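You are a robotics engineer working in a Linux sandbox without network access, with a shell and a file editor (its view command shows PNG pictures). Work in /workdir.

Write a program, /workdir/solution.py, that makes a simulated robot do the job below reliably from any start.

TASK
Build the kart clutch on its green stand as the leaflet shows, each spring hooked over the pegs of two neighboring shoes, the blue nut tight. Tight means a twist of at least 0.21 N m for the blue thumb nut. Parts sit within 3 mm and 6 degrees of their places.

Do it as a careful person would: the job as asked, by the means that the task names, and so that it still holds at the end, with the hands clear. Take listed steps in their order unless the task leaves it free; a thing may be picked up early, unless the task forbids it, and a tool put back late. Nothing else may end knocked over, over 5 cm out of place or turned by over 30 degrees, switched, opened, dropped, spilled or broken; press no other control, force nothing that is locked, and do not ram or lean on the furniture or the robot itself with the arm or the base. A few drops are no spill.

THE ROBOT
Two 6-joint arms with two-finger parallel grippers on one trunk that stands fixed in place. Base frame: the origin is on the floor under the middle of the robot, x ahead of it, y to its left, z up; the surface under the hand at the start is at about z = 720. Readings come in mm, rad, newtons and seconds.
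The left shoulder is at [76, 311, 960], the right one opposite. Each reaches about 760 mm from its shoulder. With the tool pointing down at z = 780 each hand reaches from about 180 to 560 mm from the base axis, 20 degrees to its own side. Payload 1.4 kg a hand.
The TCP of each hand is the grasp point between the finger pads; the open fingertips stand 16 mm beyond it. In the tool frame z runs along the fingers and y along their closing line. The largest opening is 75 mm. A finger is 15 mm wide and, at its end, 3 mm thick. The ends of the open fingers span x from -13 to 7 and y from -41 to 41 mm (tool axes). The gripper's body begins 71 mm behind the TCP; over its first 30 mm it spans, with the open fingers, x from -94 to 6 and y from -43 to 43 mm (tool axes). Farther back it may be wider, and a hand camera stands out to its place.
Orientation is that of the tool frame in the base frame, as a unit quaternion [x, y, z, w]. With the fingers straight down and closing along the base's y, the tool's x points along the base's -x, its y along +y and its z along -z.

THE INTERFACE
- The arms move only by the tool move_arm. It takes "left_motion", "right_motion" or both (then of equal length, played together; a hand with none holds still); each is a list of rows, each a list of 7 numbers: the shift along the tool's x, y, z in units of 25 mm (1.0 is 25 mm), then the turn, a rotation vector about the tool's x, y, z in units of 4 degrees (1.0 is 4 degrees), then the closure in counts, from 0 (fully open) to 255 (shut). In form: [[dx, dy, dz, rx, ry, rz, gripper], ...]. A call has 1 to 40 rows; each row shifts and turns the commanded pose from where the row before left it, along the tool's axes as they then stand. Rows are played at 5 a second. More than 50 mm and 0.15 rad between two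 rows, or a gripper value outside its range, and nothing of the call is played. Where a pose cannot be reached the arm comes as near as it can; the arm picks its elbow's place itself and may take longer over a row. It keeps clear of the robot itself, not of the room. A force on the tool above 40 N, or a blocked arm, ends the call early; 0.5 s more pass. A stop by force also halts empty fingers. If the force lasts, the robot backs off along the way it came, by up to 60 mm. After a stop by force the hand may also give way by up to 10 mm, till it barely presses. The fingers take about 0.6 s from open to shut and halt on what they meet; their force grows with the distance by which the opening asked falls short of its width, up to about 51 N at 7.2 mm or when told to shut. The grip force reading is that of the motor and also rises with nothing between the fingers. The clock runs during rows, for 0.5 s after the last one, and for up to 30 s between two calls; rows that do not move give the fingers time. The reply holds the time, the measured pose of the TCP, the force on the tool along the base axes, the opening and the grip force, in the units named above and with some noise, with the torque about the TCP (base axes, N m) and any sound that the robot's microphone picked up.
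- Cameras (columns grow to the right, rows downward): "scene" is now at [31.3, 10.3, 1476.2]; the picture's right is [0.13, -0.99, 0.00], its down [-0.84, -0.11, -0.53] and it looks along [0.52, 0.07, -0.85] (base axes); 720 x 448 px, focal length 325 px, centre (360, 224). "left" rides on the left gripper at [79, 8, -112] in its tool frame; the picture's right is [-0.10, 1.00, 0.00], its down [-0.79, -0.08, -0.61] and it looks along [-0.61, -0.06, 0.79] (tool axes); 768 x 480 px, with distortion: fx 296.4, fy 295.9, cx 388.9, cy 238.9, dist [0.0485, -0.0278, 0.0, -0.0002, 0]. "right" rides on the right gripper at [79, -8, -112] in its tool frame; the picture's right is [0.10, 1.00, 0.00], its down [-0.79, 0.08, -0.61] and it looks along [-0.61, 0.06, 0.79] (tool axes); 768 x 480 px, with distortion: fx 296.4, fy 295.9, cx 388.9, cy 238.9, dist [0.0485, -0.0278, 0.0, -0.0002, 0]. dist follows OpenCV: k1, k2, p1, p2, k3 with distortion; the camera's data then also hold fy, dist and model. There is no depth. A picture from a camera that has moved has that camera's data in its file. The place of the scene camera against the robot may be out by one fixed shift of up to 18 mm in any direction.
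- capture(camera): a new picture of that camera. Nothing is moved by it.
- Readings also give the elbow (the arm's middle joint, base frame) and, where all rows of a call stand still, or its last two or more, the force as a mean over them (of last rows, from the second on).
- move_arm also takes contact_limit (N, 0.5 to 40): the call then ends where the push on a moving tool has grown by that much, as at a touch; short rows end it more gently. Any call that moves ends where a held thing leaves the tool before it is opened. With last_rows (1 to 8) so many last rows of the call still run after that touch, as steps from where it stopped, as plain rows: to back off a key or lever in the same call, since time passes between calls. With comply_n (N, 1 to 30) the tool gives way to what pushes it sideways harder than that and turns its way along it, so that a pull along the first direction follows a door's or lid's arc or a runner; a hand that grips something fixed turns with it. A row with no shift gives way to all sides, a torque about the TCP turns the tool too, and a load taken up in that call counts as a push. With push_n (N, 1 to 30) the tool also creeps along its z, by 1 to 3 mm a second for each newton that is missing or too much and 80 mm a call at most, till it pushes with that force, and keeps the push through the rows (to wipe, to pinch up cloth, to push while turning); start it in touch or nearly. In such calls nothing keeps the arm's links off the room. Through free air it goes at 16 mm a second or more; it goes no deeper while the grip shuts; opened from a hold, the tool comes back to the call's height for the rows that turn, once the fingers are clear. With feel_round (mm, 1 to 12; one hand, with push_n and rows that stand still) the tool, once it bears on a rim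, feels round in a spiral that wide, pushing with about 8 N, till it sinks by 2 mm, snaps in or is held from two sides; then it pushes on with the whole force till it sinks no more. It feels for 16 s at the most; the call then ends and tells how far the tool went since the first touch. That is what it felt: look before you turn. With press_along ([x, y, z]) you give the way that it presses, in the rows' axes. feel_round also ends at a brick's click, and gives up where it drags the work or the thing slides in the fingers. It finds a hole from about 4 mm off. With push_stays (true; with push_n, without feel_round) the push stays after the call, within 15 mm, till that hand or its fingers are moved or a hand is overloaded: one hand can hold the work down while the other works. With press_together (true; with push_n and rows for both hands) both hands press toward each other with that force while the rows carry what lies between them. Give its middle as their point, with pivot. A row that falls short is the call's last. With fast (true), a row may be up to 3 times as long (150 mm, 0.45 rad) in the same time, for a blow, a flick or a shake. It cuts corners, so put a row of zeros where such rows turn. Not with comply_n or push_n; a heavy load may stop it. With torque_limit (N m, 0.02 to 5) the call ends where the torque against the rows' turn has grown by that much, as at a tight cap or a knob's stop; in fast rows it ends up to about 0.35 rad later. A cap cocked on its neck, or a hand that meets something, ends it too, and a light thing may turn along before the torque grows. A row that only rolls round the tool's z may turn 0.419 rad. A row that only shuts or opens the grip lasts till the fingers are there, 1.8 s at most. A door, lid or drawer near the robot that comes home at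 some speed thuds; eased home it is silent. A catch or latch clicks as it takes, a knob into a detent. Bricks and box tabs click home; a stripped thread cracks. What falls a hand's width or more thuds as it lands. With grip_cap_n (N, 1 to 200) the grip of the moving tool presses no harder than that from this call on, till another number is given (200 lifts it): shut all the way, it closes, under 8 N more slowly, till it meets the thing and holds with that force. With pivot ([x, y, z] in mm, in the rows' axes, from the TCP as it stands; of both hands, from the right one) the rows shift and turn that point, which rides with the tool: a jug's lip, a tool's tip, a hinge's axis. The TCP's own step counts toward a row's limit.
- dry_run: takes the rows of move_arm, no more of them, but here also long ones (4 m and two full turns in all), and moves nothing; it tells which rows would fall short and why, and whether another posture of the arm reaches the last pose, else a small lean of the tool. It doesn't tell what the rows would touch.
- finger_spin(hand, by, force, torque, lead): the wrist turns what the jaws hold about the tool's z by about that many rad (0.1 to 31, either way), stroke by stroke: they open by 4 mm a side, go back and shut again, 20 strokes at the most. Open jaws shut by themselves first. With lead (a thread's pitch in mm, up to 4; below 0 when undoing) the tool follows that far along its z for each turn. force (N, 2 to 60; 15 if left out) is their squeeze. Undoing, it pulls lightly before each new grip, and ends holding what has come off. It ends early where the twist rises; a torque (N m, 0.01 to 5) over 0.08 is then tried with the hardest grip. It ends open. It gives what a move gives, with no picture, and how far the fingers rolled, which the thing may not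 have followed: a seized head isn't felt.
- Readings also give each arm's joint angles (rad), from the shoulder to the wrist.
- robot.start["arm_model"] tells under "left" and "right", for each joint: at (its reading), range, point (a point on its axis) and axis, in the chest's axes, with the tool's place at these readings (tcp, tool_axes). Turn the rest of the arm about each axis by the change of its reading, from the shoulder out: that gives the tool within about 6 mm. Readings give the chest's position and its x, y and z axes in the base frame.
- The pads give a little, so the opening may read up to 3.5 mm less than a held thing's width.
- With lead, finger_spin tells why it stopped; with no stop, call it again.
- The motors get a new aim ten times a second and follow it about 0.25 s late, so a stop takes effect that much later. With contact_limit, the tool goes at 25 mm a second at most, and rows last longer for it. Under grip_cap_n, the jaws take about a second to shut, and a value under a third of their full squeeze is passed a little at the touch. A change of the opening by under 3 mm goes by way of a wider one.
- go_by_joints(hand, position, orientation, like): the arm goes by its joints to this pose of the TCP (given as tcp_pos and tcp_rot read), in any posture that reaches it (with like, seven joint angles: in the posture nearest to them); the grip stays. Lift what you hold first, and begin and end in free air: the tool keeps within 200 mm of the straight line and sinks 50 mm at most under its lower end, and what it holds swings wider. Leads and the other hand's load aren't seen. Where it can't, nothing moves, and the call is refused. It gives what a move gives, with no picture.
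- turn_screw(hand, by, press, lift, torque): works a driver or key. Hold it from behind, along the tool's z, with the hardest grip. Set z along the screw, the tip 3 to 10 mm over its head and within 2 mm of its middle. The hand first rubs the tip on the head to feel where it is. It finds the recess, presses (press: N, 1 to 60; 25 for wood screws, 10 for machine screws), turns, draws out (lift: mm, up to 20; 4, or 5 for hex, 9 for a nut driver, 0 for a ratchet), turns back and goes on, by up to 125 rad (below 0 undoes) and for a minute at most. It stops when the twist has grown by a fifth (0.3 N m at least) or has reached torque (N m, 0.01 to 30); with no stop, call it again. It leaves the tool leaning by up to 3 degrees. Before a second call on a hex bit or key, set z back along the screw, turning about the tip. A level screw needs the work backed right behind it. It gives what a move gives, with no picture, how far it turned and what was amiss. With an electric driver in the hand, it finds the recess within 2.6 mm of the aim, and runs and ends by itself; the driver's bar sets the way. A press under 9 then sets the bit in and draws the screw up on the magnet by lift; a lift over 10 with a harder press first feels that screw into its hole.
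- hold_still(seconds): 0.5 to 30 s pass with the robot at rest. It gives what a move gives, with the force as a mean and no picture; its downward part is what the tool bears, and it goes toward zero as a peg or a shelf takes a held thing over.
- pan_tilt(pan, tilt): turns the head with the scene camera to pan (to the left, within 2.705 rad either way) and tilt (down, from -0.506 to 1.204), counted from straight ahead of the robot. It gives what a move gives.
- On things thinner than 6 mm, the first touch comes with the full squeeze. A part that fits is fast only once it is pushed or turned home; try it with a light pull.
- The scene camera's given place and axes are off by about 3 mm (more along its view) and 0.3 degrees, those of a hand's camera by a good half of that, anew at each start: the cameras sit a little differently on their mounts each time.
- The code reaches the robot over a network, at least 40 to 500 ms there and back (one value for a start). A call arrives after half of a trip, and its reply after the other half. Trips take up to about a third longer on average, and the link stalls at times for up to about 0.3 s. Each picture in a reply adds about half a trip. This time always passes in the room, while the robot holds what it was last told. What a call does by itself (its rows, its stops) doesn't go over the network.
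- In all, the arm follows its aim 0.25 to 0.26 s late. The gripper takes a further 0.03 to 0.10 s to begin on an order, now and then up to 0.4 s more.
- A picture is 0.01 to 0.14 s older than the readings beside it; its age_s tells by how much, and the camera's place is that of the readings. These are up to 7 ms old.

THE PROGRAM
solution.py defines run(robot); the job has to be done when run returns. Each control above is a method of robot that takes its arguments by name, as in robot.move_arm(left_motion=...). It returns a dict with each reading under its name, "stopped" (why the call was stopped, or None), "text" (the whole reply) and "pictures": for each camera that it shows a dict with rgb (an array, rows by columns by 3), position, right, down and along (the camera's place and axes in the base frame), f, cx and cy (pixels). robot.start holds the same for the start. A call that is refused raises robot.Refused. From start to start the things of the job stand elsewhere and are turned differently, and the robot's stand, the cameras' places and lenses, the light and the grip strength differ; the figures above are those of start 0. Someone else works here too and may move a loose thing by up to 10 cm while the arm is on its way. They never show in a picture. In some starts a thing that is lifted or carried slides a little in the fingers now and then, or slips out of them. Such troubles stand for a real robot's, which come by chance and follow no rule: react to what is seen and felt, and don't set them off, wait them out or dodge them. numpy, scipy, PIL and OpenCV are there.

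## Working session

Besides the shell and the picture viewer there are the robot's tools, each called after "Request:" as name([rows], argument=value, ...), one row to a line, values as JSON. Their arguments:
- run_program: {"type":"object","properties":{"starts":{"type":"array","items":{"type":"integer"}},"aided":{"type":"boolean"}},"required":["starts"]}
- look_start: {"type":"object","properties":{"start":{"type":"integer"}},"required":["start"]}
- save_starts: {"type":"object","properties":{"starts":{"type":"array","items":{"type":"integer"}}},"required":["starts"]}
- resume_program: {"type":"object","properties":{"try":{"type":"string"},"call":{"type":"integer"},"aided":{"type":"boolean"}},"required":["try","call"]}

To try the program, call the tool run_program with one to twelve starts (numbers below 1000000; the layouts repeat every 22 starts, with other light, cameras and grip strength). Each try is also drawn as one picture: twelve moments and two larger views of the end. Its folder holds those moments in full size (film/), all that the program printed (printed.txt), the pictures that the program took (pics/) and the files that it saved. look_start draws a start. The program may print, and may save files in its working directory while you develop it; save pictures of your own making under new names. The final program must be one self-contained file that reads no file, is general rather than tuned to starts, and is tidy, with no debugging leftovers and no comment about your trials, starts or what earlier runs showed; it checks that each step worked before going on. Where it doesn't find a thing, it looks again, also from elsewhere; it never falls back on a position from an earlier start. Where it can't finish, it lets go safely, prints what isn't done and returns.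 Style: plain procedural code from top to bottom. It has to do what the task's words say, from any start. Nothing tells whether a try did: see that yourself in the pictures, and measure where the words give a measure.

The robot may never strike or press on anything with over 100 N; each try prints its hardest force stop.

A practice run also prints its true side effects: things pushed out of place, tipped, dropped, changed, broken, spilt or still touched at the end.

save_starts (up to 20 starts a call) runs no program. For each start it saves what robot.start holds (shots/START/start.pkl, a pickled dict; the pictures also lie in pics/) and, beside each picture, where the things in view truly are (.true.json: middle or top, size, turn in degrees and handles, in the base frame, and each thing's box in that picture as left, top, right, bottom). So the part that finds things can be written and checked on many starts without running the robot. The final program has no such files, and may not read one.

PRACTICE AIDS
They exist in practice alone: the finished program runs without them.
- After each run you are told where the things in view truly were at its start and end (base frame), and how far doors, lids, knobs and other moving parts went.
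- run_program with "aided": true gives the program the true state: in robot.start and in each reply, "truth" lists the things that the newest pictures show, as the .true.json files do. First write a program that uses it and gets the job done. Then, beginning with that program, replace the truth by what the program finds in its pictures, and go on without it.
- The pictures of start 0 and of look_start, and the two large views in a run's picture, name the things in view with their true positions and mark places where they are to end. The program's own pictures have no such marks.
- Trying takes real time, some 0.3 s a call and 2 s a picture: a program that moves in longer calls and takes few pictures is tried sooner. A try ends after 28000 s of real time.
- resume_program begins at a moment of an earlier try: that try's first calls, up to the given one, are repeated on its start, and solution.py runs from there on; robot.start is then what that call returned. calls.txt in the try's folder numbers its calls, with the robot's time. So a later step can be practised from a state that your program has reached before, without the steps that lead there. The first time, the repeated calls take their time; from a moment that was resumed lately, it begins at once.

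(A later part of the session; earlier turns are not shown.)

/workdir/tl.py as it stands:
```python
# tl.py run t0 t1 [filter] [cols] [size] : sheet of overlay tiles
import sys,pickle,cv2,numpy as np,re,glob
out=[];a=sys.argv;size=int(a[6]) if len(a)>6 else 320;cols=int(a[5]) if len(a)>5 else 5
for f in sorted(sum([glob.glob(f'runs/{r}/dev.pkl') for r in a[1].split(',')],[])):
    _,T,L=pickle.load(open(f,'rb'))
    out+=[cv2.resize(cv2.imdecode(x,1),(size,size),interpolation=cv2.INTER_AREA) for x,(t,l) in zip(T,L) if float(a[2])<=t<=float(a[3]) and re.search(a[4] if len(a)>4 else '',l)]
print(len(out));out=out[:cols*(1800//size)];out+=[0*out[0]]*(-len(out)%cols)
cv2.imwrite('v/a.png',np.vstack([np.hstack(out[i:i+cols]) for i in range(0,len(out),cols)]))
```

Request:
run_program(starts=[45,46,50,55,58,61,18,22,8,10,13,16], aided=true)

```text
start 45: the program ran to its end; ended at 535 s after 209 calls; force stops 0; side effects: cl spacer is still touched; picture: runs/019_start45/film.png
truly, at the start (base frame, mm): black spacer middle [482.0, 612.0, 724.0], turned 101.0 degrees; drive plate middle [563.0, 323.0, 729.0], turned 25.0 degrees; clutch shoe middle [518.0, -308.0, 732.0], turned 53.0 degrees; brass weight middle [361.0, 86.0, 732.0], turned 114.0 degrees; red spring middle [435.0, -167.0, 735.0], turned -97.0 degrees; clutch shoe middle [320.0, -154.0, 732.0], turned 0.0 degrees; brass weight middle [390.0, -186.0, 725.0], turned 82.0 degrees; red spring middle [484.0, -173.0, 735.0], turned -97.0 degrees; clutch shoe middle [414.0, 1.0, 732.0], turned -7.0 degrees; brass weight middle [601.0, -232.0, 736.0], turned -168.0 degrees; red spring middle [534.0, -179.0, 735.0], turned -97.0 degrees; clutch shoe middle [521.0, -1.0, 732.0],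 turned -84.0 degrees; brass weight middle [695.0, -249.0, 732.0], turned -94.0 degrees; red spring middle [583.0, -186.0, 735.0], turned -97.0 degrees; bronze bush middle [282.0, 535.0, 740.0], turned -161.0 degrees; gold grease guard middle [498.0, 461.0, 725.0], turned 81.0 degrees
truly, at the end (base frame, mm): black spacer middle [465.0, 148.0, 823.0], turned 84.0 degrees; drive plate middle [563.0, 323.0, 729.0], turned 25.0 degrees; clutch shoe middle [518.0, -308.0, 732.0], turned 53.0 degrees; brass weight middle [361.0, 86.0, 732.0], turned 114.0 degrees; red spring middle [435.0, -167.0, 735.0], turned -97.0 degrees; clutch shoe middle [320.0, -154.0, 732.0], turned 0.0 degrees; brass weight middle [390.0, -186.0, 725.0], turned 82.0 degrees; red spring middle [484.0, -173.0, 735.0], turned -97.0 degrees; clutch shoe middle [414.0, 1.0, 732.0], turned -7.0 degrees; brass weight middle [601.0, -232.0, 736.0], turned -168.0 degrees; red spring middle [534.0, -179.0, 735.0], turned -97.0 degrees; clutch shoe middle [521.0, -1.0, 732.0], turned -84.0 degrees; brass weight middle [695.0, -249.0, 732.0], turned -94.0 degrees; red spring middle [583.0, -186.0, 735.0], turned -97.0 degrees; bronze bush middle [282.0, 535.0, 740.0], turned -161.0 degrees; gold grease guard middle [498.0, 461.0, 725.0], turned 81.0 degrees
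Stopped, because there is no place to put the spacer. Not done: spacer, plate, shoe, weight, spring, bush, guard, drum, washer, nut, tightening.
The left hand could not be taken clear: there is no place to put the spacer.

start 46: the program ran to its end; ended at 643 s after 247 calls; force stops 0; side effects: none; picture: runs/019_start46/film.png
truly, at the start (base frame, mm): black spacer middle [353.0, 403.0, 724.0], turned 67.0 degrees; drive plate middle [322.0, 27.0, 729.0], turned 35.0 degrees; clutch shoe middle [550.0, -88.0, 732.0], turned -153.0 degrees; brass weight middle [563.0, -283.0, 736.0], turned -44.0 degrees; red spring middle [408.0, -232.0, 735.0], turned -89.0 degrees; clutch shoe middle [441.0, -101.0, 732.0], turned -15.0 degrees; red spring middle [458.0, -232.0, 735.0], turned -89.0 degrees; clutch shoe middle [435.0, -6.0, 732.0], turned 160.0 degrees; brass weight middle [634.0, -371.0, 732.0], turned -180.0 degrees; red spring middle [508.0, -231.0, 735.0], turned -89.0 degrees; clutch shoe middle [311.0, -139.0, 732.0], turned 170.0 degrees; brass weight middle [623.0, -278.0, 732.0], turned 138.0 degrees; red spring middle [558.0, -231.0, 735.0], turned -89.0 degrees; bronze bush middle [453.0, 478.0, 740.0], turned -125.0 degrees; gold grease guard middle [389.0, 266.0, 725.0], turned 138.0 degrees; clutch drum middle [609.0, 55.0, 745.0], turned 28.0 degrees
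truly, at the end (base frame, mm): black spacer middle [460.0, 100.0, 754.0], turned 45.0 degrees; drive plate middle [322.0, 27.0, 729.0], turned 35.0 degrees; clutch shoe middle [550.0, -88.0, 732.0], turned -153.0 degrees; brass weight middle [563.0, -283.0, 736.0], turned -44.0 degrees; red spring middle [408.0, -232.0, 735.0], turned -89.0 degrees; clutch shoe middle [441.0, -101.0, 732.0], turned -15.0 degrees; brass weight middle [647.0, -94.0, 732.0], turned -25.0 degrees; red spring middle [458.0, -232.0, 735.0], turned -89.0 degrees; clutch shoe middle [435.0, -6.0, 732.0], turned 160.0 degrees; brass weight middle [634.0, -371.0, 732.0], turned -180.0 degrees; red spring middle [508.0, -231.0, 735.0], turned -89.0 degrees; clutch shoe middle [311.0, -139.0, 732.0], turned 170.0 degrees; brass weight middle [623.0, -278.0, 732.0], turned 138.0 degrees; red spring middle [558.0, -231.0, 735.0], turned -89.0 degrees; bronze bush middle [453.0, 478.0, 740.0], turned -125.0 degrees; gold grease guard middle [389.0, 266.0, 725.0], turned 138.0 degrees
Stopped, because the spacer has not gone home. Not done: spacer, plate, shoe, weight, spring, bush, guard, drum, washer, nut, tightening.

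start 50: the program ran to its end; ended at 510 s after 209 calls; force stops 0; side effects: none; picture: runs/019_start50/film.png
truly, at the start (base frame, mm): black spacer middle [552.0, 54.0, 724.0], turned 164.0 degrees; drive plate middle [244.0, 328.0, 729.0], turned 105.0 degrees; clutch shoe middle [308.0, -73.0, 732.0], turned 51.0 degrees; brass weight middle [538.0, -251.0, 736.0], turned 89.0 degrees; red spring middle [388.0, -246.0, 735.0], turned -70.0 degrees; clutch shoe middle [326.0, 183.0, 732.0], turned -66.0 degrees; brass weight middle [457.0, -77.0, 732.0], turned -111.0 degrees; red spring middle [435.0, -229.0, 735.0], turned -70.0 degrees; clutch shoe middle [405.0, 27.0, 732.0], turned 110.0 degrees; red spring middle [482.0, -213.0, 735.0], turned -70.0 degrees; clutch shoe middle [608.0, -31.0, 732.0], turned 42.0 degrees; brass weight middle [513.0, -65.0, 732.0], turned -25.0 degrees; red spring middle [529.0, -196.0, 735.0], turned -70.0 degrees; bronze bush middle [310.0, 552.0, 740.0], turned 61.0 degrees; gold grease guard middle [540.0, 475.0, 725.0], turned 112.0 degrees; clutch drum middle [472.0, 290.0, 745.0], turned 52.0 degrees
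truly, at the end (base frame, mm): black spacer middle [460.0, 150.0, 754.0], turned -149.0 degrees; drive plate middle [244.0, 328.0, 729.0], turned 105.0 degrees; clutch shoe middle [308.0, -73.0, 732.0], turned 51.0 degrees; brass weight middle [538.0, -251.0, 736.0], turned 89.0 degrees; red spring middle [388.0, -246.0, 735.0], turned -70.0 degrees; clutch shoe middle [326.0, 183.0, 732.0], turned -66.0 degrees; red spring middle [435.0, -229.0, 735.0], turned -70.0 degrees; clutch shoe middle [405.0, 27.0, 732.0], turned 110.0 degrees; red spring middle [482.0, -213.0, 735.0], turned -70.0 degrees; clutch shoe middle [608.0, -31.0, 732.0], turned 42.0 degrees; bronze bush middle [310.0, 552.0, 740.0], turned 61.0 degrees; gold grease guard middle [540.0, 475.0, 725.0], turned 112.0 degrees; clutch drum middle [472.0, 290.0, 745.0], turned 52.0 degrees; thrust washer middle [475.0, -266.0, 733.0], turned -70.0 degrees; blue thumb nut middle [348.0, 627.0, 728.0], turned 72.0 degrees
Stopped, because the spacer has not gone home. Not done: spacer, plate, shoe, weight, spring, bush, guard, drum, washer, nut, tightening.

start 55: the program ran to its end; ended at 557 s after 204 calls; force stops 0; side effects: none; picture: runs/019_start55/film.png
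truly, at the start (base frame, mm): black spacer middle [658.0, 224.0, 724.0], turned -175.0 degrees; drive plate middle [290.0, 125.0, 729.0], turned -69.0 degrees; clutch shoe middle [409.0, 182.0, 732.0], turned 86.0 degrees; brass weight middle [693.0, -251.0, 732.0], turned 77.0 degrees; red spring middle [428.0, -255.0, 735.0], turned -74.0 degrees; clutch shoe middle [243.0, -215.0, 732.0], turned 85.0 degrees; brass weight middle [444.0, -49.0, 732.0], turned 141.0 degrees; red spring middle [476.0, -240.0, 735.0], turned -74.0 degrees; clutch shoe middle [596.0, -94.0, 732.0], turned 67.0 degrees; brass weight middle [698.0, -330.0, 732.0], turned 120.0 degrees; red spring middle [524.0, -226.0, 735.0], turned -74.0 degrees; clutch shoe middle [328.0, -32.0, 732.0], turned -50.0 degrees; brass weight middle [264.0, -33.0, 732.0], turned 147.0 degrees; red spring middle [572.0, -212.0, 735.0], turned -74.0 degrees; bronze bush middle [379.0, 276.0, 740.0], turned 135.0 degrees; gold grease guard middle [518.0, 323.0, 725.0], turned -86.0 degrees
truly, at the end (base frame, mm): black spacer middle [460.0, 50.0, 754.0], turned 14.0 degrees; drive plate middle [290.0, 125.0, 729.0], turned -69.0 degrees; clutch shoe middle [409.0, 182.0, 732.0], turned 86.0 degrees; brass weight middle [693.0, -251.0, 732.0], turned 77.0 degrees; red spring middle [428.0, -255.0, 735.0], turned -74.0 degrees; clutch shoe middle [243.0, -215.0, 732.0], turned 85.0 degrees; brass weight middle [444.0, -49.0, 732.0], turned 141.0 degrees; red spring middle [476.0, -240.0, 735.0], turned -74.0 degrees; clutch shoe middle [596.0, -94.0, 732.0], turned 67.0 degrees; brass weight middle [698.0, -330.0, 732.0], turned 120.0 degrees; red spring middle [524.0, -226.0, 735.0], turned -74.0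 degrees; clutch shoe middle [328.0, -32.0, 732.0], turned -50.0 degrees; red spring middle [572.0, -212.0, 735.0], turned -74.0 degrees; bronze bush middle [379.0, 276.0, 740.0], turned 135.0 degrees; gold grease guard middle [518.0, 323.0, 725.0], turned -86.0 degrees; clutch drum middle [647.0, 37.0, 745.0], turned 2.0 degrees
Stopped, because the spacer has not gone home. Not done: spacer, plate, shoe, weight, spring, bush, guard, drum, washer, nut, tightening.

start 58: the program ran to its end; ended at 756 s after 264 calls; force stops 0; side effects: none; picture: runs/019_start58/film.png
truly, at the start (base frame, mm): black spacer middle [476.0, 109.0, 724.0], turned 142.0 degrees; drive plate middle [330.0, 251.0, 729.0], turned -66.0 degrees; clutch shoe middle [349.0, -195.0, 732.0], turned 153.0 degrees; brass weight middle [569.0, -286.0, 732.0], turned 112.0 degrees; red spring middle [325.0, -385.0, 735.0], turned -85.0 degrees; clutch shoe middle [542.0, -227.0, 732.0], turned 21.0 degrees; brass weight middle [628.0, -107.0, 732.0], turned 22.0 degrees; red spring middle [374.0, -381.0, 735.0], turned -85.0 degrees; clutch shoe middle [585.0, 72.0, 732.0], turned 43.0 degrees; brass weight middle [528.0, -156.0, 732.0], turned 18.0 degrees; red spring middle [424.0, -377.0, 735.0], turned -85.0 degrees; clutch shoe middle [761.0, -312.0, 732.0], turned -24.0 degrees; brass weight middle [405.0, -245.0, 732.0], turned -31.0 degrees; red spring middle [474.0, -372.0, 735.0], turned -85.0 degrees; bronze bush middle [329.0, 42.0, 740.0], turned 177.0 degrees; gold grease guard middle [585.0, 364.0, 725.0], turned 138.0 degrees
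truly, at the end (base frame, mm): black spacer middle [460.0, 0.0, 754.0], turned 136.0 degrees; drive plate middle [330.0, 251.0, 729.0], turned -66.0 degrees; clutch shoe middle [349.0, -195.0, 732.0], turned 153.0 degrees; brass weight middle [569.0, -286.0, 732.0], turned 112.0 degrees; red spring middle [325.0, -385.0, 735.0], turned -85.0 degrees; clutch shoe middle [542.0, -227.0, 732.0], turned 21.0 degrees; brass weight middle [628.0, -107.0, 732.0], turned 22.0 degrees; red spring middle [374.0, -381.0, 735.0], turned -85.0 degrees; clutch shoe middle [585.0, 72.0, 732.0], turned 43.0 degrees; brass weight middle [528.0, -156.0, 732.0], turned 18.0 degrees; red spring middle [424.0, -377.0, 735.0], turned -85.0 degrees; clutch shoe middle [761.0, -312.0, 732.0], turned -24.0 degrees; red spring middle [474.0, -372.0, 735.0], turned -85.0 degrees; bronze bush middle [329.0, 42.0, 740.0], turned 177.0 degrees; gold grease guard middle [585.0, 364.0, 725.0], turned 138.0 degrees; clutch drum middle [538.0, 202.0, 745.0], turned -3.0 degrees
Stopped, because the spacer cannot be found. Not done: spacer, plate, shoe, weight, spring, bush, guard, drum, washer, nut, tightening.

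start 61: the program ran to its end; ended at 626 s after 249 calls; force stops 1, the hardest at 40 N; side effects: none; picture: runs/019_start61/film.png
truly, at the start (base frame, mm): black spacer middle [438.0, 403.0, 724.0], turned -156.0 degrees; drive plate middle [675.0, -13.0, 729.0], turned -7.0 degrees; clutch shoe middle [517.0, -180.0, 732.0], turned -19.0 degrees; red spring middle [479.0, -360.0, 735.0], turned -100.0 degrees; clutch shoe middle [673.0, -238.0, 732.0], turned 128.0 degrees; red spring middle [528.0, -369.0, 735.0], turned -100.0 degrees; clutch shoe middle [288.0, -219.0, 732.0], turned 153.0 degrees; brass weight middle [499.0, -276.0, 725.0], turned 169.0 degrees; red spring middle [577.0, -378.0, 735.0], turned -100.0 degrees; clutch shoe middle [506.0, -535.0, 732.0], turned 163.0 degrees; red spring middle [626.0, -387.0, 735.0], turned -100.0 degrees; bronze bush middle [550.0, 272.0, 740.0], turned 171.0 degrees; gold grease guard middle [630.0, 197.0, 725.0], turned -1.0 degrees; clutch drum middle [466.0, 78.0, 745.0], turned -35.0 degrees; thrust washer middle [544.0, -421.0, 733.0], turned -100.0 degrees; blue thumb nut middle [414.0, 264.0, 728.0], turned 20.0 degrees
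truly, at the end (base frame, mm): black spacer middle [510.0, -50.0, 754.0], turned 103.0 degrees; drive plate middle [675.0, -13.0, 729.0], turned -7.0 degrees; clutch shoe middle [517.0, -180.0, 732.0], turned -19.0 degrees; brass weight middle [601.0, -193.0, 732.0], turned -1.0 degrees; red spring middle [479.0, -360.0, 735.0], turned -100.0 degrees; clutch shoe middle [673.0, -238.0, 732.0], turned 128.0 degrees; brass weight middle [567.0, -140.0, 732.0], turned -144.0 degrees; red spring middle [528.0, -369.0, 735.0], turned -100.0 degrees; clutch shoe middle [288.0, -219.0, 732.0], turned 153.0 degrees; brass weight middle [499.0, -276.0, 725.0], turned 169.0 degrees; red spring middle [577.0, -378.0, 735.0], turned -100.0 degrees; clutch shoe middle [506.0, -535.0, 732.0], turned 163.0 degrees; red spring middle [626.0, -387.0, 735.0], turned -100.0 degrees; bronze bush middle [550.0, 272.0, 740.0], turned 171.0 degrees; gold grease guard middle [630.0, 197.0, 725.0], turned -1.0 degrees; clutch drum middle [466.0, 78.0, 745.0], turned -35.0 degrees
Stopped, because the spacer has not gone home. Not done: spacer, plate, shoe, weight, spring, bush, guard, drum, washer, nut, tightening.

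start 18: the program ran to its end; ended at 2403 s after 1075 calls; force stops 0; side effects: none; picture: runs/019_start18/film.png
truly, at the start (base frame, mm): black spacer middle [212.0, 283.0, 724.0], turned -146.0 degrees; drive plate middle [384.0, 234.0, 729.0], turned -146.0 degrees; clutch shoe middle [600.0, -63.0, 732.0], turned 167.0 degrees; brass weight middle [229.0, -245.0, 732.0], turned -162.0 degrees; red spring middle [426.0, -235.0, 735.0], turned -96.0 degrees; clutch shoe middle [428.0, -105.0, 732.0], turned -10.0 degrees; brass weight middle [698.0, -184.0, 732.0], turned 122.0 degrees; red spring middle [476.0, -241.0, 735.0], turned -96.0 degrees; clutch shoe middle [557.0, 34.0, 732.0], turned -58.0 degrees; brass weight middle [456.0, -46.0, 732.0], turned 35.0 degrees; red spring middle [526.0, -246.0, 735.0], turned -96.0 degrees; clutch shoe middle [541.0, -394.0, 732.0], turned -165.0 degrees; brass weight middle [338.0, 2.0, 732.0], turned -62.0 degrees; red spring middle [575.0, -251.0, 735.0], turned -96.0 degrees; bronze bush middle [732.0, 421.0, 740.0], turned -97.0 degrees; gold grease guard middle [321.0, 467.0, 725.0], turned 128.0 degrees
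truly, at the end (base frame, mm): drive plate middle [460.0, 100.0, 767.0], turned -98.0 degrees; bronze bush middle [460.0, 100.0, 795.0], turned -128.0 degrees; gold grease guard middle [460.0, 100.0, 793.0], turned 64.0 degrees; clutch drum middle [460.0, 100.0, 789.0], turned -143.0 degrees; thrust washer middle [461.0, 100.0, 816.0], turned -74.0 degrees; blue thumb nut middle [460.0, 100.0, 826.0], turned -85.0 degrees
The clutch is built and the nut is tight.

start 22: the program ran to its end; ended at 596 s after 229 calls; force stops 0; side effects: none; picture: runs/019_start22/film.png
truly, at the start (base frame, mm): black spacer middle [645.0, 170.0, 724.0], turned 79.0 degrees; drive plate middle [281.0, 117.0, 729.0], turned 153.0 degrees; clutch shoe middle [203.0, -167.0, 732.0], turned 162.0 degrees; brass weight middle [593.0, 62.0, 732.0], turned 81.0 degrees; red spring middle [415.0, -314.0, 735.0], turned -57.0 degrees; clutch shoe middle [645.0, -75.0, 732.0], turned -12.0 degrees; red spring middle [457.0, -287.0, 735.0], turned -57.0 degrees; clutch shoe middle [670.0, 49.0, 732.0], turned -151.0 degrees; brass weight middle [371.0, -28.0, 732.0], turned 152.0 degrees; red spring middle [499.0, -260.0, 735.0], turned -57.0 degrees; clutch shoe middle [459.0, -47.0, 732.0], turned 73.0 degrees; brass weight middle [621.0, -149.0, 732.0], turned -118.0 degrees; red spring middle [541.0, -233.0, 735.0], turned -57.0 degrees; bronze bush middle [633.0, 437.0, 740.0], turned -106.0 degrees; gold grease guard middle [514.0, 549.0, 725.0], turned 106.0 degrees; clutch drum middle [504.0, 274.0, 745.0], turned -1.0 degrees
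truly, at the end (base frame, mm): black spacer middle [460.0, 100.0, 754.0], turned 75.0 degrees; drive plate middle [281.0, 117.0, 729.0], turned 153.0 degrees; clutch shoe middle [203.0, -167.0, 732.0], turned 162.0 degrees; brass weight middle [593.0, 62.0, 732.0], turned 81.0 degrees; red spring middle [415.0, -314.0, 735.0], turned -57.0 degrees; clutch shoe middle [645.0, -75.0, 732.0], turned -12.0 degrees; brass weight middle [724.0, -192.0, 732.0], turned 175.0 degrees; red spring middle [457.0, -287.0, 735.0], turned -57.0 degrees; clutch shoe middle [670.0, 49.0, 732.0], turned -151.0 degrees; red spring middle [499.0, -260.0, 735.0], turned -57.0 degrees; clutch shoe middle [459.0, -47.0, 732.0], turned 73.0 degrees; brass weight middle [621.0, -149.0, 732.0], turned -118.0 degrees; red spring middle [541.0, -233.0, 735.0], turned -57.0 degrees; bronze bush middle [633.0, 437.0, 740.0], turned -106.0 degrees; gold grease guard middle [514.0, 549.0, 725.0], turned 106.0 degrees; clutch drum middle [504.0, 274.0, 745.0], turned -1.0 degrees
Stopped, because the spacer has not gone home. Not done: spacer, plate, shoe, weight, spring, bush, guard, drum, washer, nut, tightening.

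start 8: the program ran to its end; ended at 1559 s after 530 calls; force stops 0; side effects: none; picture: runs/019_start8/film.png
truly, at the start (base frame, mm): black spacer middle [466.0, 275.0, 724.0], turned -160.0 degrees; drive plate middle [342.0, 151.0, 729.0], turned -151.0 degrees; clutch shoe middle [586.0, 37.0, 732.0], turned 113.0 degrees; brass weight middle [439.0, 26.0, 732.0], turned 111.0 degrees; red spring middle [409.0, -254.0, 735.0], turned -74.0 degrees; clutch shoe middle [633.0, 113.0, 732.0], turned 116.0 degrees; brass weight middle [446.0, -295.0, 736.0], turned -141.0 degrees; red spring middle [457.0, -240.0, 735.0], turned -74.0 degrees; clutch shoe middle [631.0, -45.0, 732.0], turned -88.0 degrees; brass weight middle [619.0, 185.0, 732.0], turned 105.0 degrees; red spring middle [505.0, -226.0, 735.0], turned -74.0 degrees; clutch shoe middle [726.0, -184.0, 732.0], turned 157.0 degrees; brass weight middle [488.0, 31.0, 732.0], turned -75.0 degrees; red spring middle [553.0, -212.0, 735.0], turned -74.0 degrees; bronze bush middle [529.0, 300.0, 740.0], turned -80.0 degrees; gold grease guard middle [463.0, 453.0, 725.0], turned -32.0 degrees
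truly, at the end (base frame, mm): drive plate middle [342.0, 151.0, 729.0], turned -151.0 degrees; clutch shoe middle [586.0, 37.0, 732.0], turned 113.0 degrees; brass weight middle [439.0, 26.0, 732.0], turned 111.0 degrees; red spring middle [409.0, -254.0, 735.0], turned -74.0 degrees; clutch shoe middle [633.0, 113.0, 732.0], turned 116.0 degrees; brass weight middle [446.0, -295.0, 736.0], turned -141.0 degrees; red spring middle [457.0, -240.0, 735.0], turned -74.0 degrees; clutch shoe middle [631.0, -45.0, 732.0], turned -88.0 degrees; clutch shoe middle [726.0, -184.0, 732.0], turned 157.0 degrees; brass weight middle [488.0, 31.0, 732.0], turned -75.0 degrees; red spring middle [553.0, -212.0, 735.0], turned -74.0 degrees; bronze bush middle [529.0, 300.0, 740.0], turned -80.0 degrees; gold grease guard middle [463.0, 453.0, 725.0], turned -32.0 degrees; clutch drum middle [675.0, 386.0, 745.0], turned -178.0 degrees; thrust washer middle [494.0, -279.0, 733.0], turned -74.0 degrees; blue thumb nut middle [378.0, 576.0, 728.0], turned -91.0 degrees
Stopped, because the spacer cannot be found. Not done: spacer, plate, shoe, weight, spring, bush, guard, drum, washer, nut, tightening.

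start 10: the program ran to its end; ended at 618 s after 224 calls; force stops 0; side effects: none; picture: runs/019_start10/film.png
truly, at the start (base frame, mm): black spacer middle [477.0, 333.0, 724.0], turned 95.0 degrees; drive plate middle [315.0, 158.0, 729.0], turned -151.0 degrees; clutch shoe middle [436.0, -151.0, 732.0], turned -128.0 degrees; brass weight middle [350.0, 23.0, 732.0], turned -78.0 degrees; red spring middle [451.0, -329.0, 735.0], turned -84.0 degrees; clutch shoe middle [612.0, 55.0, 732.0], turned 156.0 degrees; brass weight middle [247.0, -70.0, 732.0], turned -83.0 degrees; red spring middle [501.0, -324.0, 735.0], turned -84.0 degrees; clutch shoe middle [309.0, -257.0, 732.0], turned 142.0 degrees; brass weight middle [374.0, -64.0, 732.0], turned -112.0 degrees; red spring middle [551.0, -319.0, 735.0], turned -84.0 degrees; clutch shoe middle [619.0, -89.0, 732.0], turned 148.0 degrees; brass weight middle [492.0, -80.0, 732.0], turned 150.0 degrees; red spring middle [601.0, -314.0, 735.0], turned -84.0 degrees; bronze bush middle [443.0, 169.0, 740.0], turned -89.0 degrees; gold grease guard middle [596.0, 356.0, 725.0], turned 115.0 degrees
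truly, at the end (base frame, mm): black spacer middle [460.0, 50.0, 754.0], turned 137.0 degrees; drive plate middle [315.0, 158.0, 729.0], turned -151.0 degrees; clutch shoe middle [436.0, -151.0, 732.0], turned -128.0 degrees; red spring middle [451.0, -329.0, 735.0], turned -84.0 degrees; clutch shoe middle [612.0, 55.0, 732.0], turned 156.0 degrees; red spring middle [501.0, -324.0, 735.0], turned -84.0 degrees; clutch shoe middle [309.0, -257.0, 732.0], turned 142.0 degrees; red spring middle [551.0, -319.0, 735.0], turned -84.0 degrees; clutch shoe middle [619.0, -89.0, 732.0], turned 148.0 degrees; brass weight middle [492.0, -80.0, 732.0], turned 150.0 degrees; red spring middle [601.0, -314.0, 735.0], turned -84.0 degrees; bronze bush middle [443.0, 169.0, 740.0], turned -89.0 degrees; gold grease guard middle [596.0, 356.0, 725.0], turned 115.0 degrees; clutch drum middle [595.0, 222.0, 745.0], turned 87.0 degrees; thrust washer middle [531.0, -370.0, 733.0], turned -84.0 degrees; blue thumb nut middle [473.0, 245.0, 728.0], turned -101.0 degrees
Stopped, because the spacer has not gone home. Not done: spacer, plate, shoe, weight, spring, bush, guard, drum, washer, nut, tightening.

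start 13: the program ran to its end; ended at 573 s after 224 calls; force stops 0; side effects: none; picture: runs/019_start13/film.png
truly, at the start (base frame, mm): black spacer middle [489.0, -16.0, 724.0], turned 158.0 degrees; drive plate middle [419.0, 241.0, 729.0], turned -174.0 degrees; clutch shoe middle [303.0, 18.0, 732.0], turned 129.0 degrees; red spring middle [446.0, -249.0, 735.0], turned -91.0 degrees; clutch shoe middle [407.0, -385.0, 732.0], turned -93.0 degrees; brass weight middle [687.0, 98.0, 732.0], turned -6.0 degrees; red spring middle [496.0, -250.0, 735.0], turned -91.0 degrees; clutch shoe middle [382.0, -145.0, 732.0], turned -106.0 degrees; brass weight middle [302.0, -161.0, 732.0], turned 2.0 degrees; red spring middle [546.0, -251.0, 735.0], turned -91.0 degrees; clutch shoe middle [616.0, 140.0, 732.0], turned 133.0 degrees; brass weight middle [655.0, 27.0, 732.0], turned 11.0 degrees; red spring middle [596.0, -252.0, 735.0], turned -91.0 degrees; bronze bush middle [377.0, 415.0, 740.0], turned -10.0 degrees; gold grease guard middle [620.0, 441.0, 725.0], turned 69.0 degrees; clutch drum middle [564.0, 278.0, 745.0], turned -88.0 degrees
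truly, at the end (base frame, mm): black spacer middle [460.0, 100.0, 754.0], turned 137.0 degrees; drive plate middle [419.0, 241.0, 729.0], turned -174.0 degrees; clutch shoe middle [303.0, 18.0, 732.0], turned 129.0 degrees; brass weight middle [664.0, -84.0, 732.0], turned 65.0 degrees; red spring middle [446.0, -249.0, 735.0], turned -91.0 degrees; clutch shoe middle [407.0, -385.0, 732.0], turned -93.0 degrees; brass weight middle [687.0, 98.0, 732.0], turned -6.0 degrees; red spring middle [496.0, -250.0, 735.0], turned -91.0 degrees; clutch shoe middle [382.0, -145.0, 732.0], turned -106.0 degrees; red spring middle [546.0, -251.0, 735.0], turned -91.0 degrees; clutch shoe middle [616.0, 140.0, 732.0], turned 133.0 degrees; brass weight middle [655.0, 27.0, 732.0], turned 11.0 degrees; red spring middle [596.0, -252.0, 735.0], turned -91.0 degrees; bronze bush middle [377.0, 415.0, 740.0], turned -10.0 degrees; gold grease guard middle [620.0, 441.0, 725.0], turned 69.0 degrees; clutch drum middle [564.0, 278.0, 745.0], turned -88.0 degrees
Stopped, because the spacer has not gone home. Not done: spacer, plate, shoe, weight, spring, bush, guard, drum, washer, nut, tightening.

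start 16: the program ran to its end; ended at 596 s after 237 calls; force stops 0; side effects: cl spacer is still touched; picture: runs/019_start16/film.png
truly, at the start (base frame, mm): black spacer middle [527.0, 349.0, 724.0], turned 28.0 degrees; drive plate middle [332.0, 196.0, 729.0], turned 25.0 degrees; clutch shoe middle [682.0, -82.0, 732.0], turned -105.0 degrees; brass weight middle [390.0, 22.0, 732.0], turned -158.0 degrees; red spring middle [460.0, -236.0, 735.0], turned -94.0 degrees; clutch shoe middle [445.0, -44.0, 732.0], turned 38.0 degrees; brass weight middle [482.0, -394.0, 732.0], turned 103.0 degrees; red spring middle [510.0, -240.0, 735.0], turned -94.0 degrees; clutch shoe middle [524.0, -101.0, 732.0], turned -161.0 degrees; red spring middle [560.0, -243.0, 735.0], turned -94.0 degrees; clutch shoe middle [315.0, -219.0, 732.0], turned 91.0 degrees; brass weight middle [603.0, 28.0, 732.0], turned -76.0 degrees; red spring middle [610.0, -246.0, 735.0], turned -94.0 degrees; bronze bush middle [440.0, 231.0, 740.0], turned -78.0 degrees; gold grease guard middle [508.0, 465.0, 725.0], turned -126.0 degrees; clutch drum middle [694.0, 95.0, 745.0], turned -113.0 degrees
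truly, at the end (base frame, mm): black spacer middle [489.0, 106.0, 833.0], turned 62.0 degrees; drive plate middle [332.0, 196.0, 729.0], turned 25.0 degrees; clutch shoe middle [682.0, -82.0, 732.0], turned -105.0 degrees; brass weight middle [390.0, 22.0, 732.0], turned -158.0 degrees; red spring middle [460.0, -236.0, 735.0], turned -94.0 degrees; clutch shoe middle [445.0, -44.0, 732.0], turned 38.0 degrees; brass weight middle [482.0, -394.0, 732.0], turned 103.0 degrees; red spring middle [510.0, -240.0, 735.0], turned -94.0 degrees; clutch shoe middle [524.0, -101.0, 732.0], turned -161.0 degrees; red spring middle [560.0, -243.0, 735.0], turned -94.0 degrees; clutch shoe middle [315.0, -219.0, 732.0], turned 91.0 degrees; brass weight middle [603.0, 28.0, 732.0], turned -76.0 degrees; red spring middle [610.0, -246.0, 735.0], turned -94.0 degrees; bronze bush middle [440.0, 231.0, 740.0], turned -78.0 degrees; gold grease guard middle [508.0, 465.0, 725.0], turned -126.0 degrees; clutch drum middle [694.0, 95.0, 745.0], turned -113.0 degrees
Stopped, because there is no place to put the spacer. Not done: spacer, plate, shoe, weight, spring, bush, guard, drum, washer, nut, tightening.
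The left hand could not be taken clear: there is no place to put the spacer.
```

```bash
cd /workdir; awk '$1>=130 && $1<=240' runs/019_start46/log.txt | cut -c1-150 | head -40; python3 tl.py '019_start46,019_start50,019_start55' 100 230 'seated' 6 300
```

```text
 147   stand 0.73 [443.54  92.19 720.13] [-0.62 -1.75  0.13] [-0.01 -0.12 -0.3 ] yaws [] []
 147 flat stand [0.57 0.52 0.61 0.8 ] -1.4576155840015084
 151   stand 0.74 [443.56  92.1  720.18] [ 0.12 -0.16  0.18] [ 0.06 -0.02  0.22] yaws [] []
 151 flat stand [1.2  1.17 1.24 1.66] -1.2388842762548822
 151 # 46 spacer
 151 TRUTH 
 151 pick spacer [342.53 398.04 720.01] left w 29.6 tilt 0 way 15 cost 0.4
 166   down [ 0.22 -0.66  0.09]
 167   grip 28.1 29.6 50.1 [ 0.21 -0.64  0.01]
 167   held 0.73 [-0.13  0.24  0.02] [0.01 0.03 0.  ] least 0.30 FRESH
 170 # 55 spacer
 170 TRUTH 
 170 mount spacer 0 cost 0.3 psi -31
 177   stand 0.78 [444.41  92.84 720.09] [-0.86  0.88  0.09] [-0.02 -0.04  0.04] yaws [] []
 177   held 0.72 [-0.32 -0.01  0.57] [-0.04  0.47  0.  ] least 0.91 
 180   stand 0.79 [444.43  92.85 720.13] [0.03 0.08 0.13] [-0.07 -0.01 -0.03] yaws [] []
 180   held 0.70 [-0.47 -0.11  0.32] [ 0.02 -3.34  0.  ] least 0.72 
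 184   peck [0. 0.] [-1.39  0.54  6.38] [-1.28  1.24 -0.37]
 192   peck [ 0.3 -0.3] [-0.43 -0.17  5.28] [-0.16 -0.03 -9.73]
 196   slid [-0.29  0.18  1.26] 1
 202   stand 0.71 [443.73  93.04 720.43] [-0.23 -0.78  0.43] [-0.01 -0.07  0.06] yaws [] []
 202   seated 0.79 [-1.8   1.23  3.53] tilt 2.8
 210   stand 0.75 [443.81  92.25 720.16] [0.87 0.05 0.16] [ 0.04  0.01 -0.09] yaws [] []
 210   seated 0.84 [-0.75 -0.66  4.06] tilt 2.8
 215   stand 0.74 [444.71  92.9  720.24] [-0.7   0.96  0.24] [-0.03 -0.02 -0.01] yaws [] []
 215   seated 0.82 [-0.34  1.88  6.85] tilt 0.1
 215 SETBACK the spacer has not gone home
 215 # 74 spacer
 215 TRUTH spacer r17 a26 z34 y22
 215 pick spacer [444.4   94.8  757.09] left w 29.6 tilt 0 way -30 cost 1.9
 231   down [ 0.8  -1.21 -3.89]
 232   grip 28.3 29.6 50.2 [ 0.98 -0.23 -4.01]
 232   held 0.66 [2.04 0.38 0.02] [-0.01 -0.13 -0.  ] least 0.30 FRESH
 235 # 83 spacer
 235 TRUTH spacer r17 a26 z56 y22
 235 mount spacer 0 cost 0.4 psi -31
7
```

View /workdir/v/a.png

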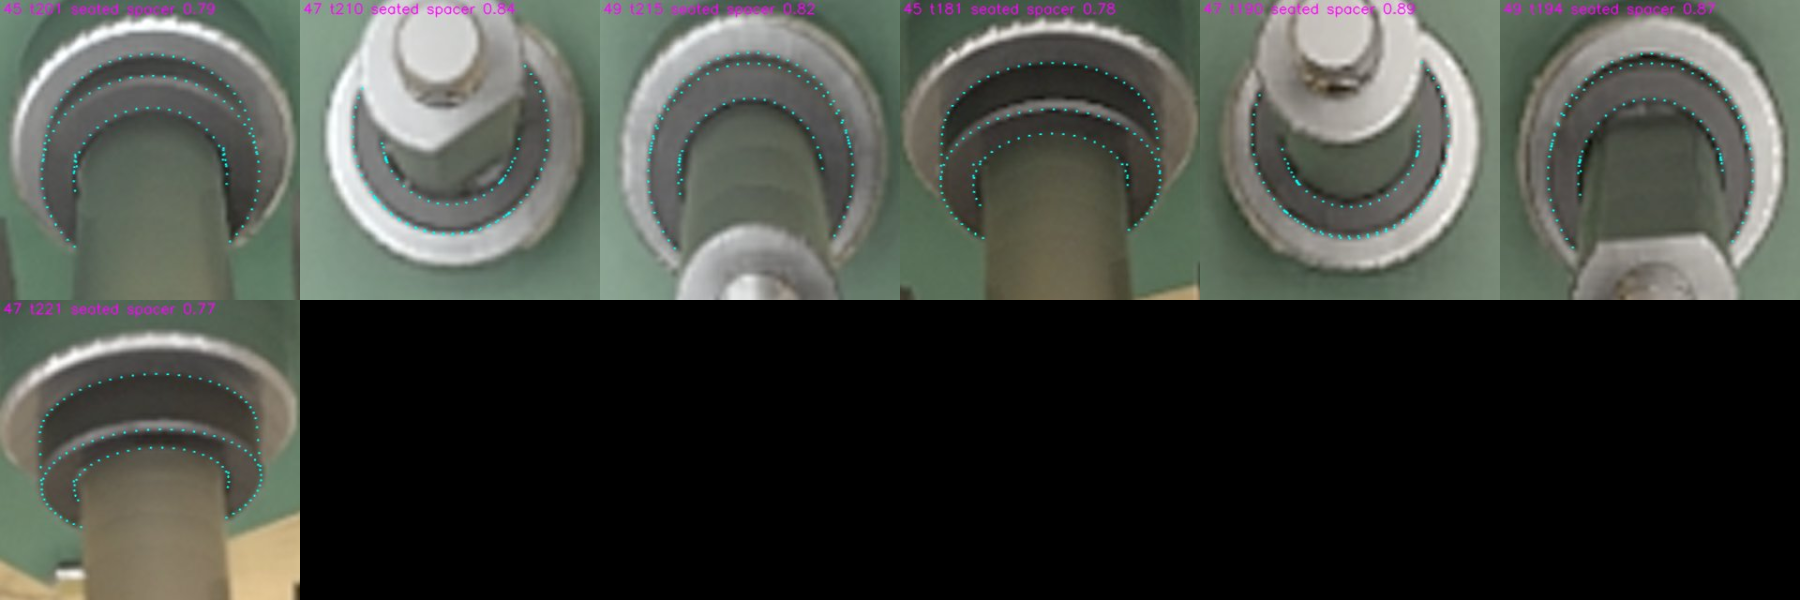

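```bash
cd /workdir; for f in runs/018_*/log.txt runs/019_*/log.txt; do echo $f $(awk '/# [0-9]+ plate/{exit} /seated/{print $3,$4,$5,$6,$7,"|"}' $f | head -3 | sed 's/tilt//'); done | cut -c6-150; diff <(sed -n '/^def best_fit/,/^def measure_held/p' src_018/act.py) <(sed -n '/^def best_fit/,/^def measure_held/p' src/act.py)
```

```text
018_start23/log.txt 0.72 [-3.16 1.34 2.13] | 0.70 [-0.13 -0.6 2.41] |
018_start24/log.txt 0.71 [-1.54 1.07 4.44] | 0.78 [0.56 0.29 0.17] |
018_start25/log.txt 0.78 [-2.4 1.68 1.03] | 0.78 [-0.23 -0.68 1.75] |
018_start26/log.txt 0.75 [-2.01 2.46 2.12] | 0.76 [-0.54 -0.31 1.68] |
018_start27/log.txt 0.76 [-2.59 1.81 3.18] | 0.80 [-0.63 -0.33 1.03] |
018_start28/log.txt 0.75 [-2.96 0.96 1.96] | 0.79 [-0.11 -0.42 1.81] |
018_start29/log.txt 0.72 [-2.85 2.17 3.64] | 0.84 [-0.02 -0.56 1.92] |
018_start33/log.txt 0.81 [-2.6 1.69 1.1 ] | 0.80 [-0.42 -0.38 1.67] |
018_start36/log.txt 0.66 [-2.07 0.96 2.62] | 0.79 [0.53 0.39 2.19] |
018_start39/log.txt 0.71 [-1.71 1.86 1.97] | 0.77 [-0.35 -0.45 1.12] |
019_start10/log.txt 0.72 [-2.57 1.33 3.17] | 0.87 [0.01 0.68 4.3 ] | 0.81 [-2.47 -0.15 6.21] |
019_start13/log.txt 0.76 [-2.5 1.39 1.85] | 0.83 [-0.03 -0.82 3.5 ] | 0.79 [0.1 1.88 6.93] |
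019_start16/log.txt 0.80 [-2.36 1.35 3.3 ] | 0.91 [0.23 0.92 5.05] | 0.86 [ 0.02 -1.7 6.45] |
019_start18/log.txt 0.87 [-0.19 -0.32 3.66] | 0.84 [-0.26 -0.71 4.61] | 0.78 [0.05 1.98 6.37] |
019_start22/log.txt 0.81 [-2.76 1.41 1.07] | 0.86 [-0.1 0.74 3.67] | 0.86 [-2.37 -0.03 5.78] |
019_start45/log.txt 0.69 [-2.87 1.04 2.05] | 0.85 [ 0.09 -0.9 3.42] | 0.78 [0.36 1.36 4.7 ] |
019_start46/log.txt 0.79 [-1.8 1.23 3.53] | 0.84 [-0.75 -0.66 4.06] | 0.82 [-0.34 1.88 6.85] |
019_start50/log.txt 0.78 [-2.89 0.77 2.05] | 0.89 [-0.16 0.93 5.08] | 0.87 [ 0.12 -1.69 6.13] |
019_start55/log.txt 0.77 [-2.62 1.62 1.21] | 0.86 [-0.45 -0.94 4.02] | 0.84 [1.18 1.27 6.43] |
019_start58/log.txt 0.76 [-2.72 1.83 3.46] | 0.91 [-0.69 -0.53 5.43] | 0.87 [1.32 0.85 5.97] |
019_start61/log.txt 0.74 [-1.79 1.89 1.76] | 0.84 [ 0.05 -0.9 3.79] | 0.79 [-1.97 -1.46 3.76] |
019_start8/log.txt 0.69 [-2.46 0.84 2.5 ] | 0.81 [0.28 0.87 3.79] | 0.81 [ 0.34 -1.68 5.76] |
2,4c2,9
<     """Fits a thing from several starts, given as shifts in the frame. Returns its best pose and how well that agrees."""
<     fits = [fit(shot, [part], frame, sigma, others, 2.0, pose(None, frame[:3, :3] @ start)) for start in starts]
<     move, agree = max(fits, key=lambda result: result[1])
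---
>     """Fits a thing from several starts, given as a row of shifts in the frame; for a weight, its colour picks the start.
>     Returns the best pose and how well that agrees."""
>     starts, spread = np.array(starts, float) @ frame[:3, :3].T, 2.0
>     if part.kind == "weight" and len(starts) > 1:
>         starts, spread = np.linspace(starts[0], starts[-1], 17) * 1.6, 0.9
>         contrasts = [inside.mean() - around.mean() for inside, around in (brass_about(shot, shifted(part.T, start), 0.5, 0) for start in starts)]
>         starts = [starts[np.argmax(contrasts)]]
>     move, agree = max((fit(shot, [part], frame, sigma, others, spread, pose(None, start)) for start in starts), key=lambda result: result[1])
```

```bash
cd /workdir; grep -h "pick\|relay\|SETBACK" runs/019_start45/log.txt | tail -8 | cut -c1-120; grep -h "pick\|relay\|SETBACK" runs/019_start16/log.txt | tail -6| cut -c1-120;  grep -h "pick\|relay\|SETBACK\|seek\|STOP" runs/019_start8/log.txt runs/019_start61/log.txt| cut -c1-130 | head -40; python3 lg.py 019_start18 | cut -c1-170
```

```text
 264 pick spacer [461.95 136.57 755.08] left w 29.6 tilt 12 way -15 cost 1.9
 535 SETBACK the spacer does not go on
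 535 relay spacer inf
 535 SETBACK there is no place to put the spacer
 535 relay spacer inf
 535 SETBACK there is no place to put the spacer
 535 relay spacer inf
 535 SETBACK there is no place to put the spacer
 362 pick spacer [503.74  99.15 756.95] left w 29.6 tilt 12 way -60 cost 2.7
 596 SETBACK the spacer does not go on
 596 relay spacer inf
 596 SETBACK there is no place to put the spacer
 596 relay spacer inf
 596 SETBACK there is no place to put the spacer
 148 pick spacer [454.29 276.66 720.01] left w 29.6 tilt 12 way -0 cost 0.5
 203 SETBACK the spacer has not gone home
 203 pick spacer [499.93 149.39 755.88] left w 29.6 tilt 12 way -45 cost 2.6
 317 SETBACK the spacer is not where it was
 325 seek spacer [499.57 150.65 749.66] False
 341 seek spacer [ 489.64 -209.55  720.  ] False
 359 seek spacer [530.65 140.78 720.  ] False
 384 seek spacer [ 556.08 -201.31  720.  ] False
 416 seek spacer [ 538.38 -149.48  720.  ] False
 473 seek spacer [ 405.6  -239.49  720.  ] False
 501 seek spacer [ 403.52 -187.95  720.  ] False
 533 seek spacer [ 373.02 -197.06  720.  ] False
 546 seek spacer [ 465.   -287.86  720.  ] False
 570 seek spacer [ 460.74 -249.66  720.  ] False
 590 seek spacer [ 448.81 -214.3   720.  ] False
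 602 seek spacer [ 494.29 -254.63  720.  ] False
 618 SETBACK the spacer cannot be found
 633 seek spacer [ 494.29 -254.63  720.  ] False
 648 seek spacer [ 490.27 -209.15  720.  ] False
 667 seek spacer [530.35 140.17 720.  ] False
 691 seek spacer [ 542.06 -201.52  720.  ] False
 724 seek spacer [ 536.54 -149.5   720.  ] False
 780 seek spacer [ 404.96 -240.12  720.  ] False
 809 seek spacer [ 378.8  -196.59  720.  ] False
 843 seek spacer [ 380.47 -252.48  720.  ] False
 858 seek spacer [ 465.45 -289.65  720.  ] False
 882 seek spacer [ 460.61 -251.06  720.  ] False
 902 seek spacer [ 449.31 -214.3   720.  ] False
 914 seek spacer [ 494.16 -254.2   720.  ] False
 931 SETBACK the spacer cannot be found
 946 seek spacer [ 494.16 -254.2   720.  ] False
 961 seek spacer [ 489.96 -208.91  720.  ] False
 978 seek spacer [530.19 138.9  720.  ] False
1003 seek spacer [ 554.61 -201.27  720.  ] False
1035 seek spacer [ 539.19 -148.92  720.  ] False
1092 seek spacer [ 407.01 -238.96  720.  ] False
1121 seek spacer [ 404.9  -186.78  720.  ] False
1152 seek spacer [ 372.87 -196.68  720.  ] False
1165 seek spacer [ 465.26 -288.3   720.  ] False
1188 seek spacer [ 461.94 -250.02  720.  ] False
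== 019_start18

135 spacer l29.6 t-30 g(-1.5,-0.3,-0.3) h0.79(0.1,-0.5,0.1) M0 p1 z3.3 S0.87(-0.2,-0.3,3.7) S0.84(-0.3,-0.7,4.6) S0.78(0.1,2.0,6.4)
     188 SETBACK the spacer has not gone home
188 spacer l29.6 t0 g(0.8,-0.2,-4.1) h0.72(2.1,0.3,-0.0) M0 p1 z2.5 S0.80(-1.2,1.3,3.4) S0.85(-0.3,-1.2,4.4) S0.79(0.1,1.9,7.1)
     240 SETBACK the spacer has not gone home
240 spacer l29.6 t12 g(-0.4,-0.3,-4.2) h0.66(2.4,0.6,0.0) M0 p1 z3.4 S0.76(-2.8,1.5,3.4) S0.84(-0.3,-1.1,4.6) S0.77(-0.2,0.8,2.1)
300 plate l27.2 t0 g(-0.1,0.2,-0.8) h0.66(0.2,0.0,0.2) M0 p1 z-0.6 S0.65(-0.2,-0.2,0.8)
338 shoe r30.4 t12 g(1.0,-1.2,-0.1) h0.69(-0.5,0.2,0.2) relay
     372 STOP right stopped in row 8 (right hand): the held thing left the tool
     372 SETBACK the shoe slipped out of the fingers
     391 seek shoe [270.48 -13.3  720.  ] True
391 shoe l30.4 t0 g(-0.5,0.4,-0.6) h0.78(0.5,-0.0,0.3) M3 H0.79(-1.1,0.1,1.6) H0.78(-1.1,0.1,1.6) p3 z-0.5 S0.77(-0.3,-0.0,0.6)
447 shoe r30.4 t24 g(0.1,-1.2,-1.1) h0.71(4.0,0.3,0.4) relay
485 shoe l30.4 t0 g(0.3,0.3,-0.5) h0.74(0.3,-0.1,0.2) M0 H0.81(-0.7,0.1,1.7) H0.80(-0.7,0.1,1.8) H0.78(-0.8,0.1,1.8) p3 z-1.1 S0.75(-0.1,-0.1,0.6)
547 shoe l30.4 t36 g(1.8,-1.0,-0.4) h0.78(0.7,-0.1,0.1) relay
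580 shoe l30.4 t0 g(-0.1,-0.0,-1.1) h0.73(0.1,-0.0,0.2) M2 H0.83(-0.5,0.1,1.8) H0.81(-0.5,0.1,1.9) H0.80(-0.5,0.1,1.9) p3 z-0.8 S0.77(0.1,-0.6,1.9)
633 shoe r30.4 t45 g(2.1,-1.1,0.4) h0.76(-0.2,0.2,-0.1) relay
674 shoe l30.4 t12 g(-1.3,0.4,-0.3) h0.75(0.0,-0.1,0.2) M1 p3 z-0.7 S0.83(-1.1,-0.1,2.1)
740 weight l8.8 t12 g(1.0,1.4,0.5) h0.78(-0.2,0.2,-0.1) M1 p4 z3.4 S0.77(0.2,-0.1,0.5)
807 weight l8.8 t24 g(0.5,2.8,1.4) h0.82(-0.1,0.4,0.0) M2 p2 z4.3 S0.83(-0.2,0.1,0.2)
858 weight r8.8 t0 g(0.3,-0.7,-0.2) h0.63(0.2,0.3,-0.1) relay
899 weight l8.8 t0 g(-0.2,1.7,0.4) h0.66(-0.2,0.1,-0.1) M0 p1 z3.9 S0.84(-0.5,0.1,-0.2)
949 weight r8.8 t51 g(2.9,-0.3,2.1) h0.72(0.9,0.1,-0.3) relay
1001 weight l8.8 t0 g(1.0,0.8,1.4) h0.69(-0.1,0.1,-0.1) M3 p2 z6.7 S0.69(0.1,-0.5,0.5)
1065 spring r7.1 t0 g(0.2,-1.0,-0.9) h0.64(0.4,-0.1,0.0) relay
1105 spring l7.1 t0 g(1.9,0.4,-0.9) h0.85(1.1,-0.0,0.1) M3 p4 z-1.0 S0.77(0.3,-0.1,1.6)
1184 spring r7.1 t0 g(-1.6,-1.0,-0.8) h0.69(0.5,0.2,0.0) relay
1231 spring l7.1 t0 g(0.2,0.6,-0.5) h0.82(0.6,-0.1,0.1) M2 p1 z-0.6 S0.78(-0.1,-0.1,1.1)
1279 spring r7.1 t12 g(0.4,-0.7,-1.1) h0.60(0.6,0.1,0.0) relay
1327 spring l7.1 t12 g(-0.9,0.9,-0.4) h0.82(0.2,0.0,0.1) M0 p1 z-1.0 S0.75(-0.5,-0.3,1.2)
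1384 spring r7.1 t-24
     1404 SETBACK the spring is not where it was
     1409 STOP right stopped in row 9 (right hand): the arm was blocked
     1409 SETBACK the arm was stopped on its way
     1418 seek spring [ 605.44 -229.31  731.4 ] False
     1438 seek spring [ 601.41 -230.82  731.4 ] True
1438 spring r45.5 t24 g(1.4,0.6,-2.9) h0.71(3.4,0.3,0.2) relay
1464 spring l7.1 t12 g(2.3,-1.9,-0.6) h0.80(-0.3,-0.0,0.1) M1 p1 z-0.6 S0.72(-0.0,1.0,0.7)
1528 bush l24.7 t57 g(-0.7,-0.1,-0.4) h0.74(-3.5,0.2,0.2) M0 p2 z26.6 wiggled z26.2 wiggled z26.2 wiggled z26.2 wiggled
     1618 SETBACK the bush does not go on relay
1631 bush l24.7 t12 g(0.3,0.7,1.6) h0.92(0.4,-0.1,0.0) M0 p1 z-0.2 S0.80(-1.2,0.8,1.4)
1672 guard l32.6 t12 g(0.8,-0.6,-0.7) h0.73(0.5,0.0,0.1) M0 p1 z-0.4 S0.74(-0.2,0.5,0.5)
1718 drum l41 t36 g(-0.8,-0.7,-1.5) h0.57(-0.4,-0.1,0.1) relay
1749 drum l41 t0 g(0.7,0.8,0.9) h0.66(0.6,0.1,0.5) M0 p3 z-0.6 S0.63(-0.0,0.0,0.5)
1806 washer r29.4 t36 g(2.1,-0.6,2.0) h0.66(-0.4,-0.5,-0.1) M0 p2 z0.0 S0.79(-0.8,-0.7,1.5)
1857 nut l31.8 t12 g(1.4,1.6,0.9) h0.81(0.2,-0.1,-0.1) M0
     1881 strokes -270.0 119.99999999999999 S0.78(0.1,-0.4,0.2)
```

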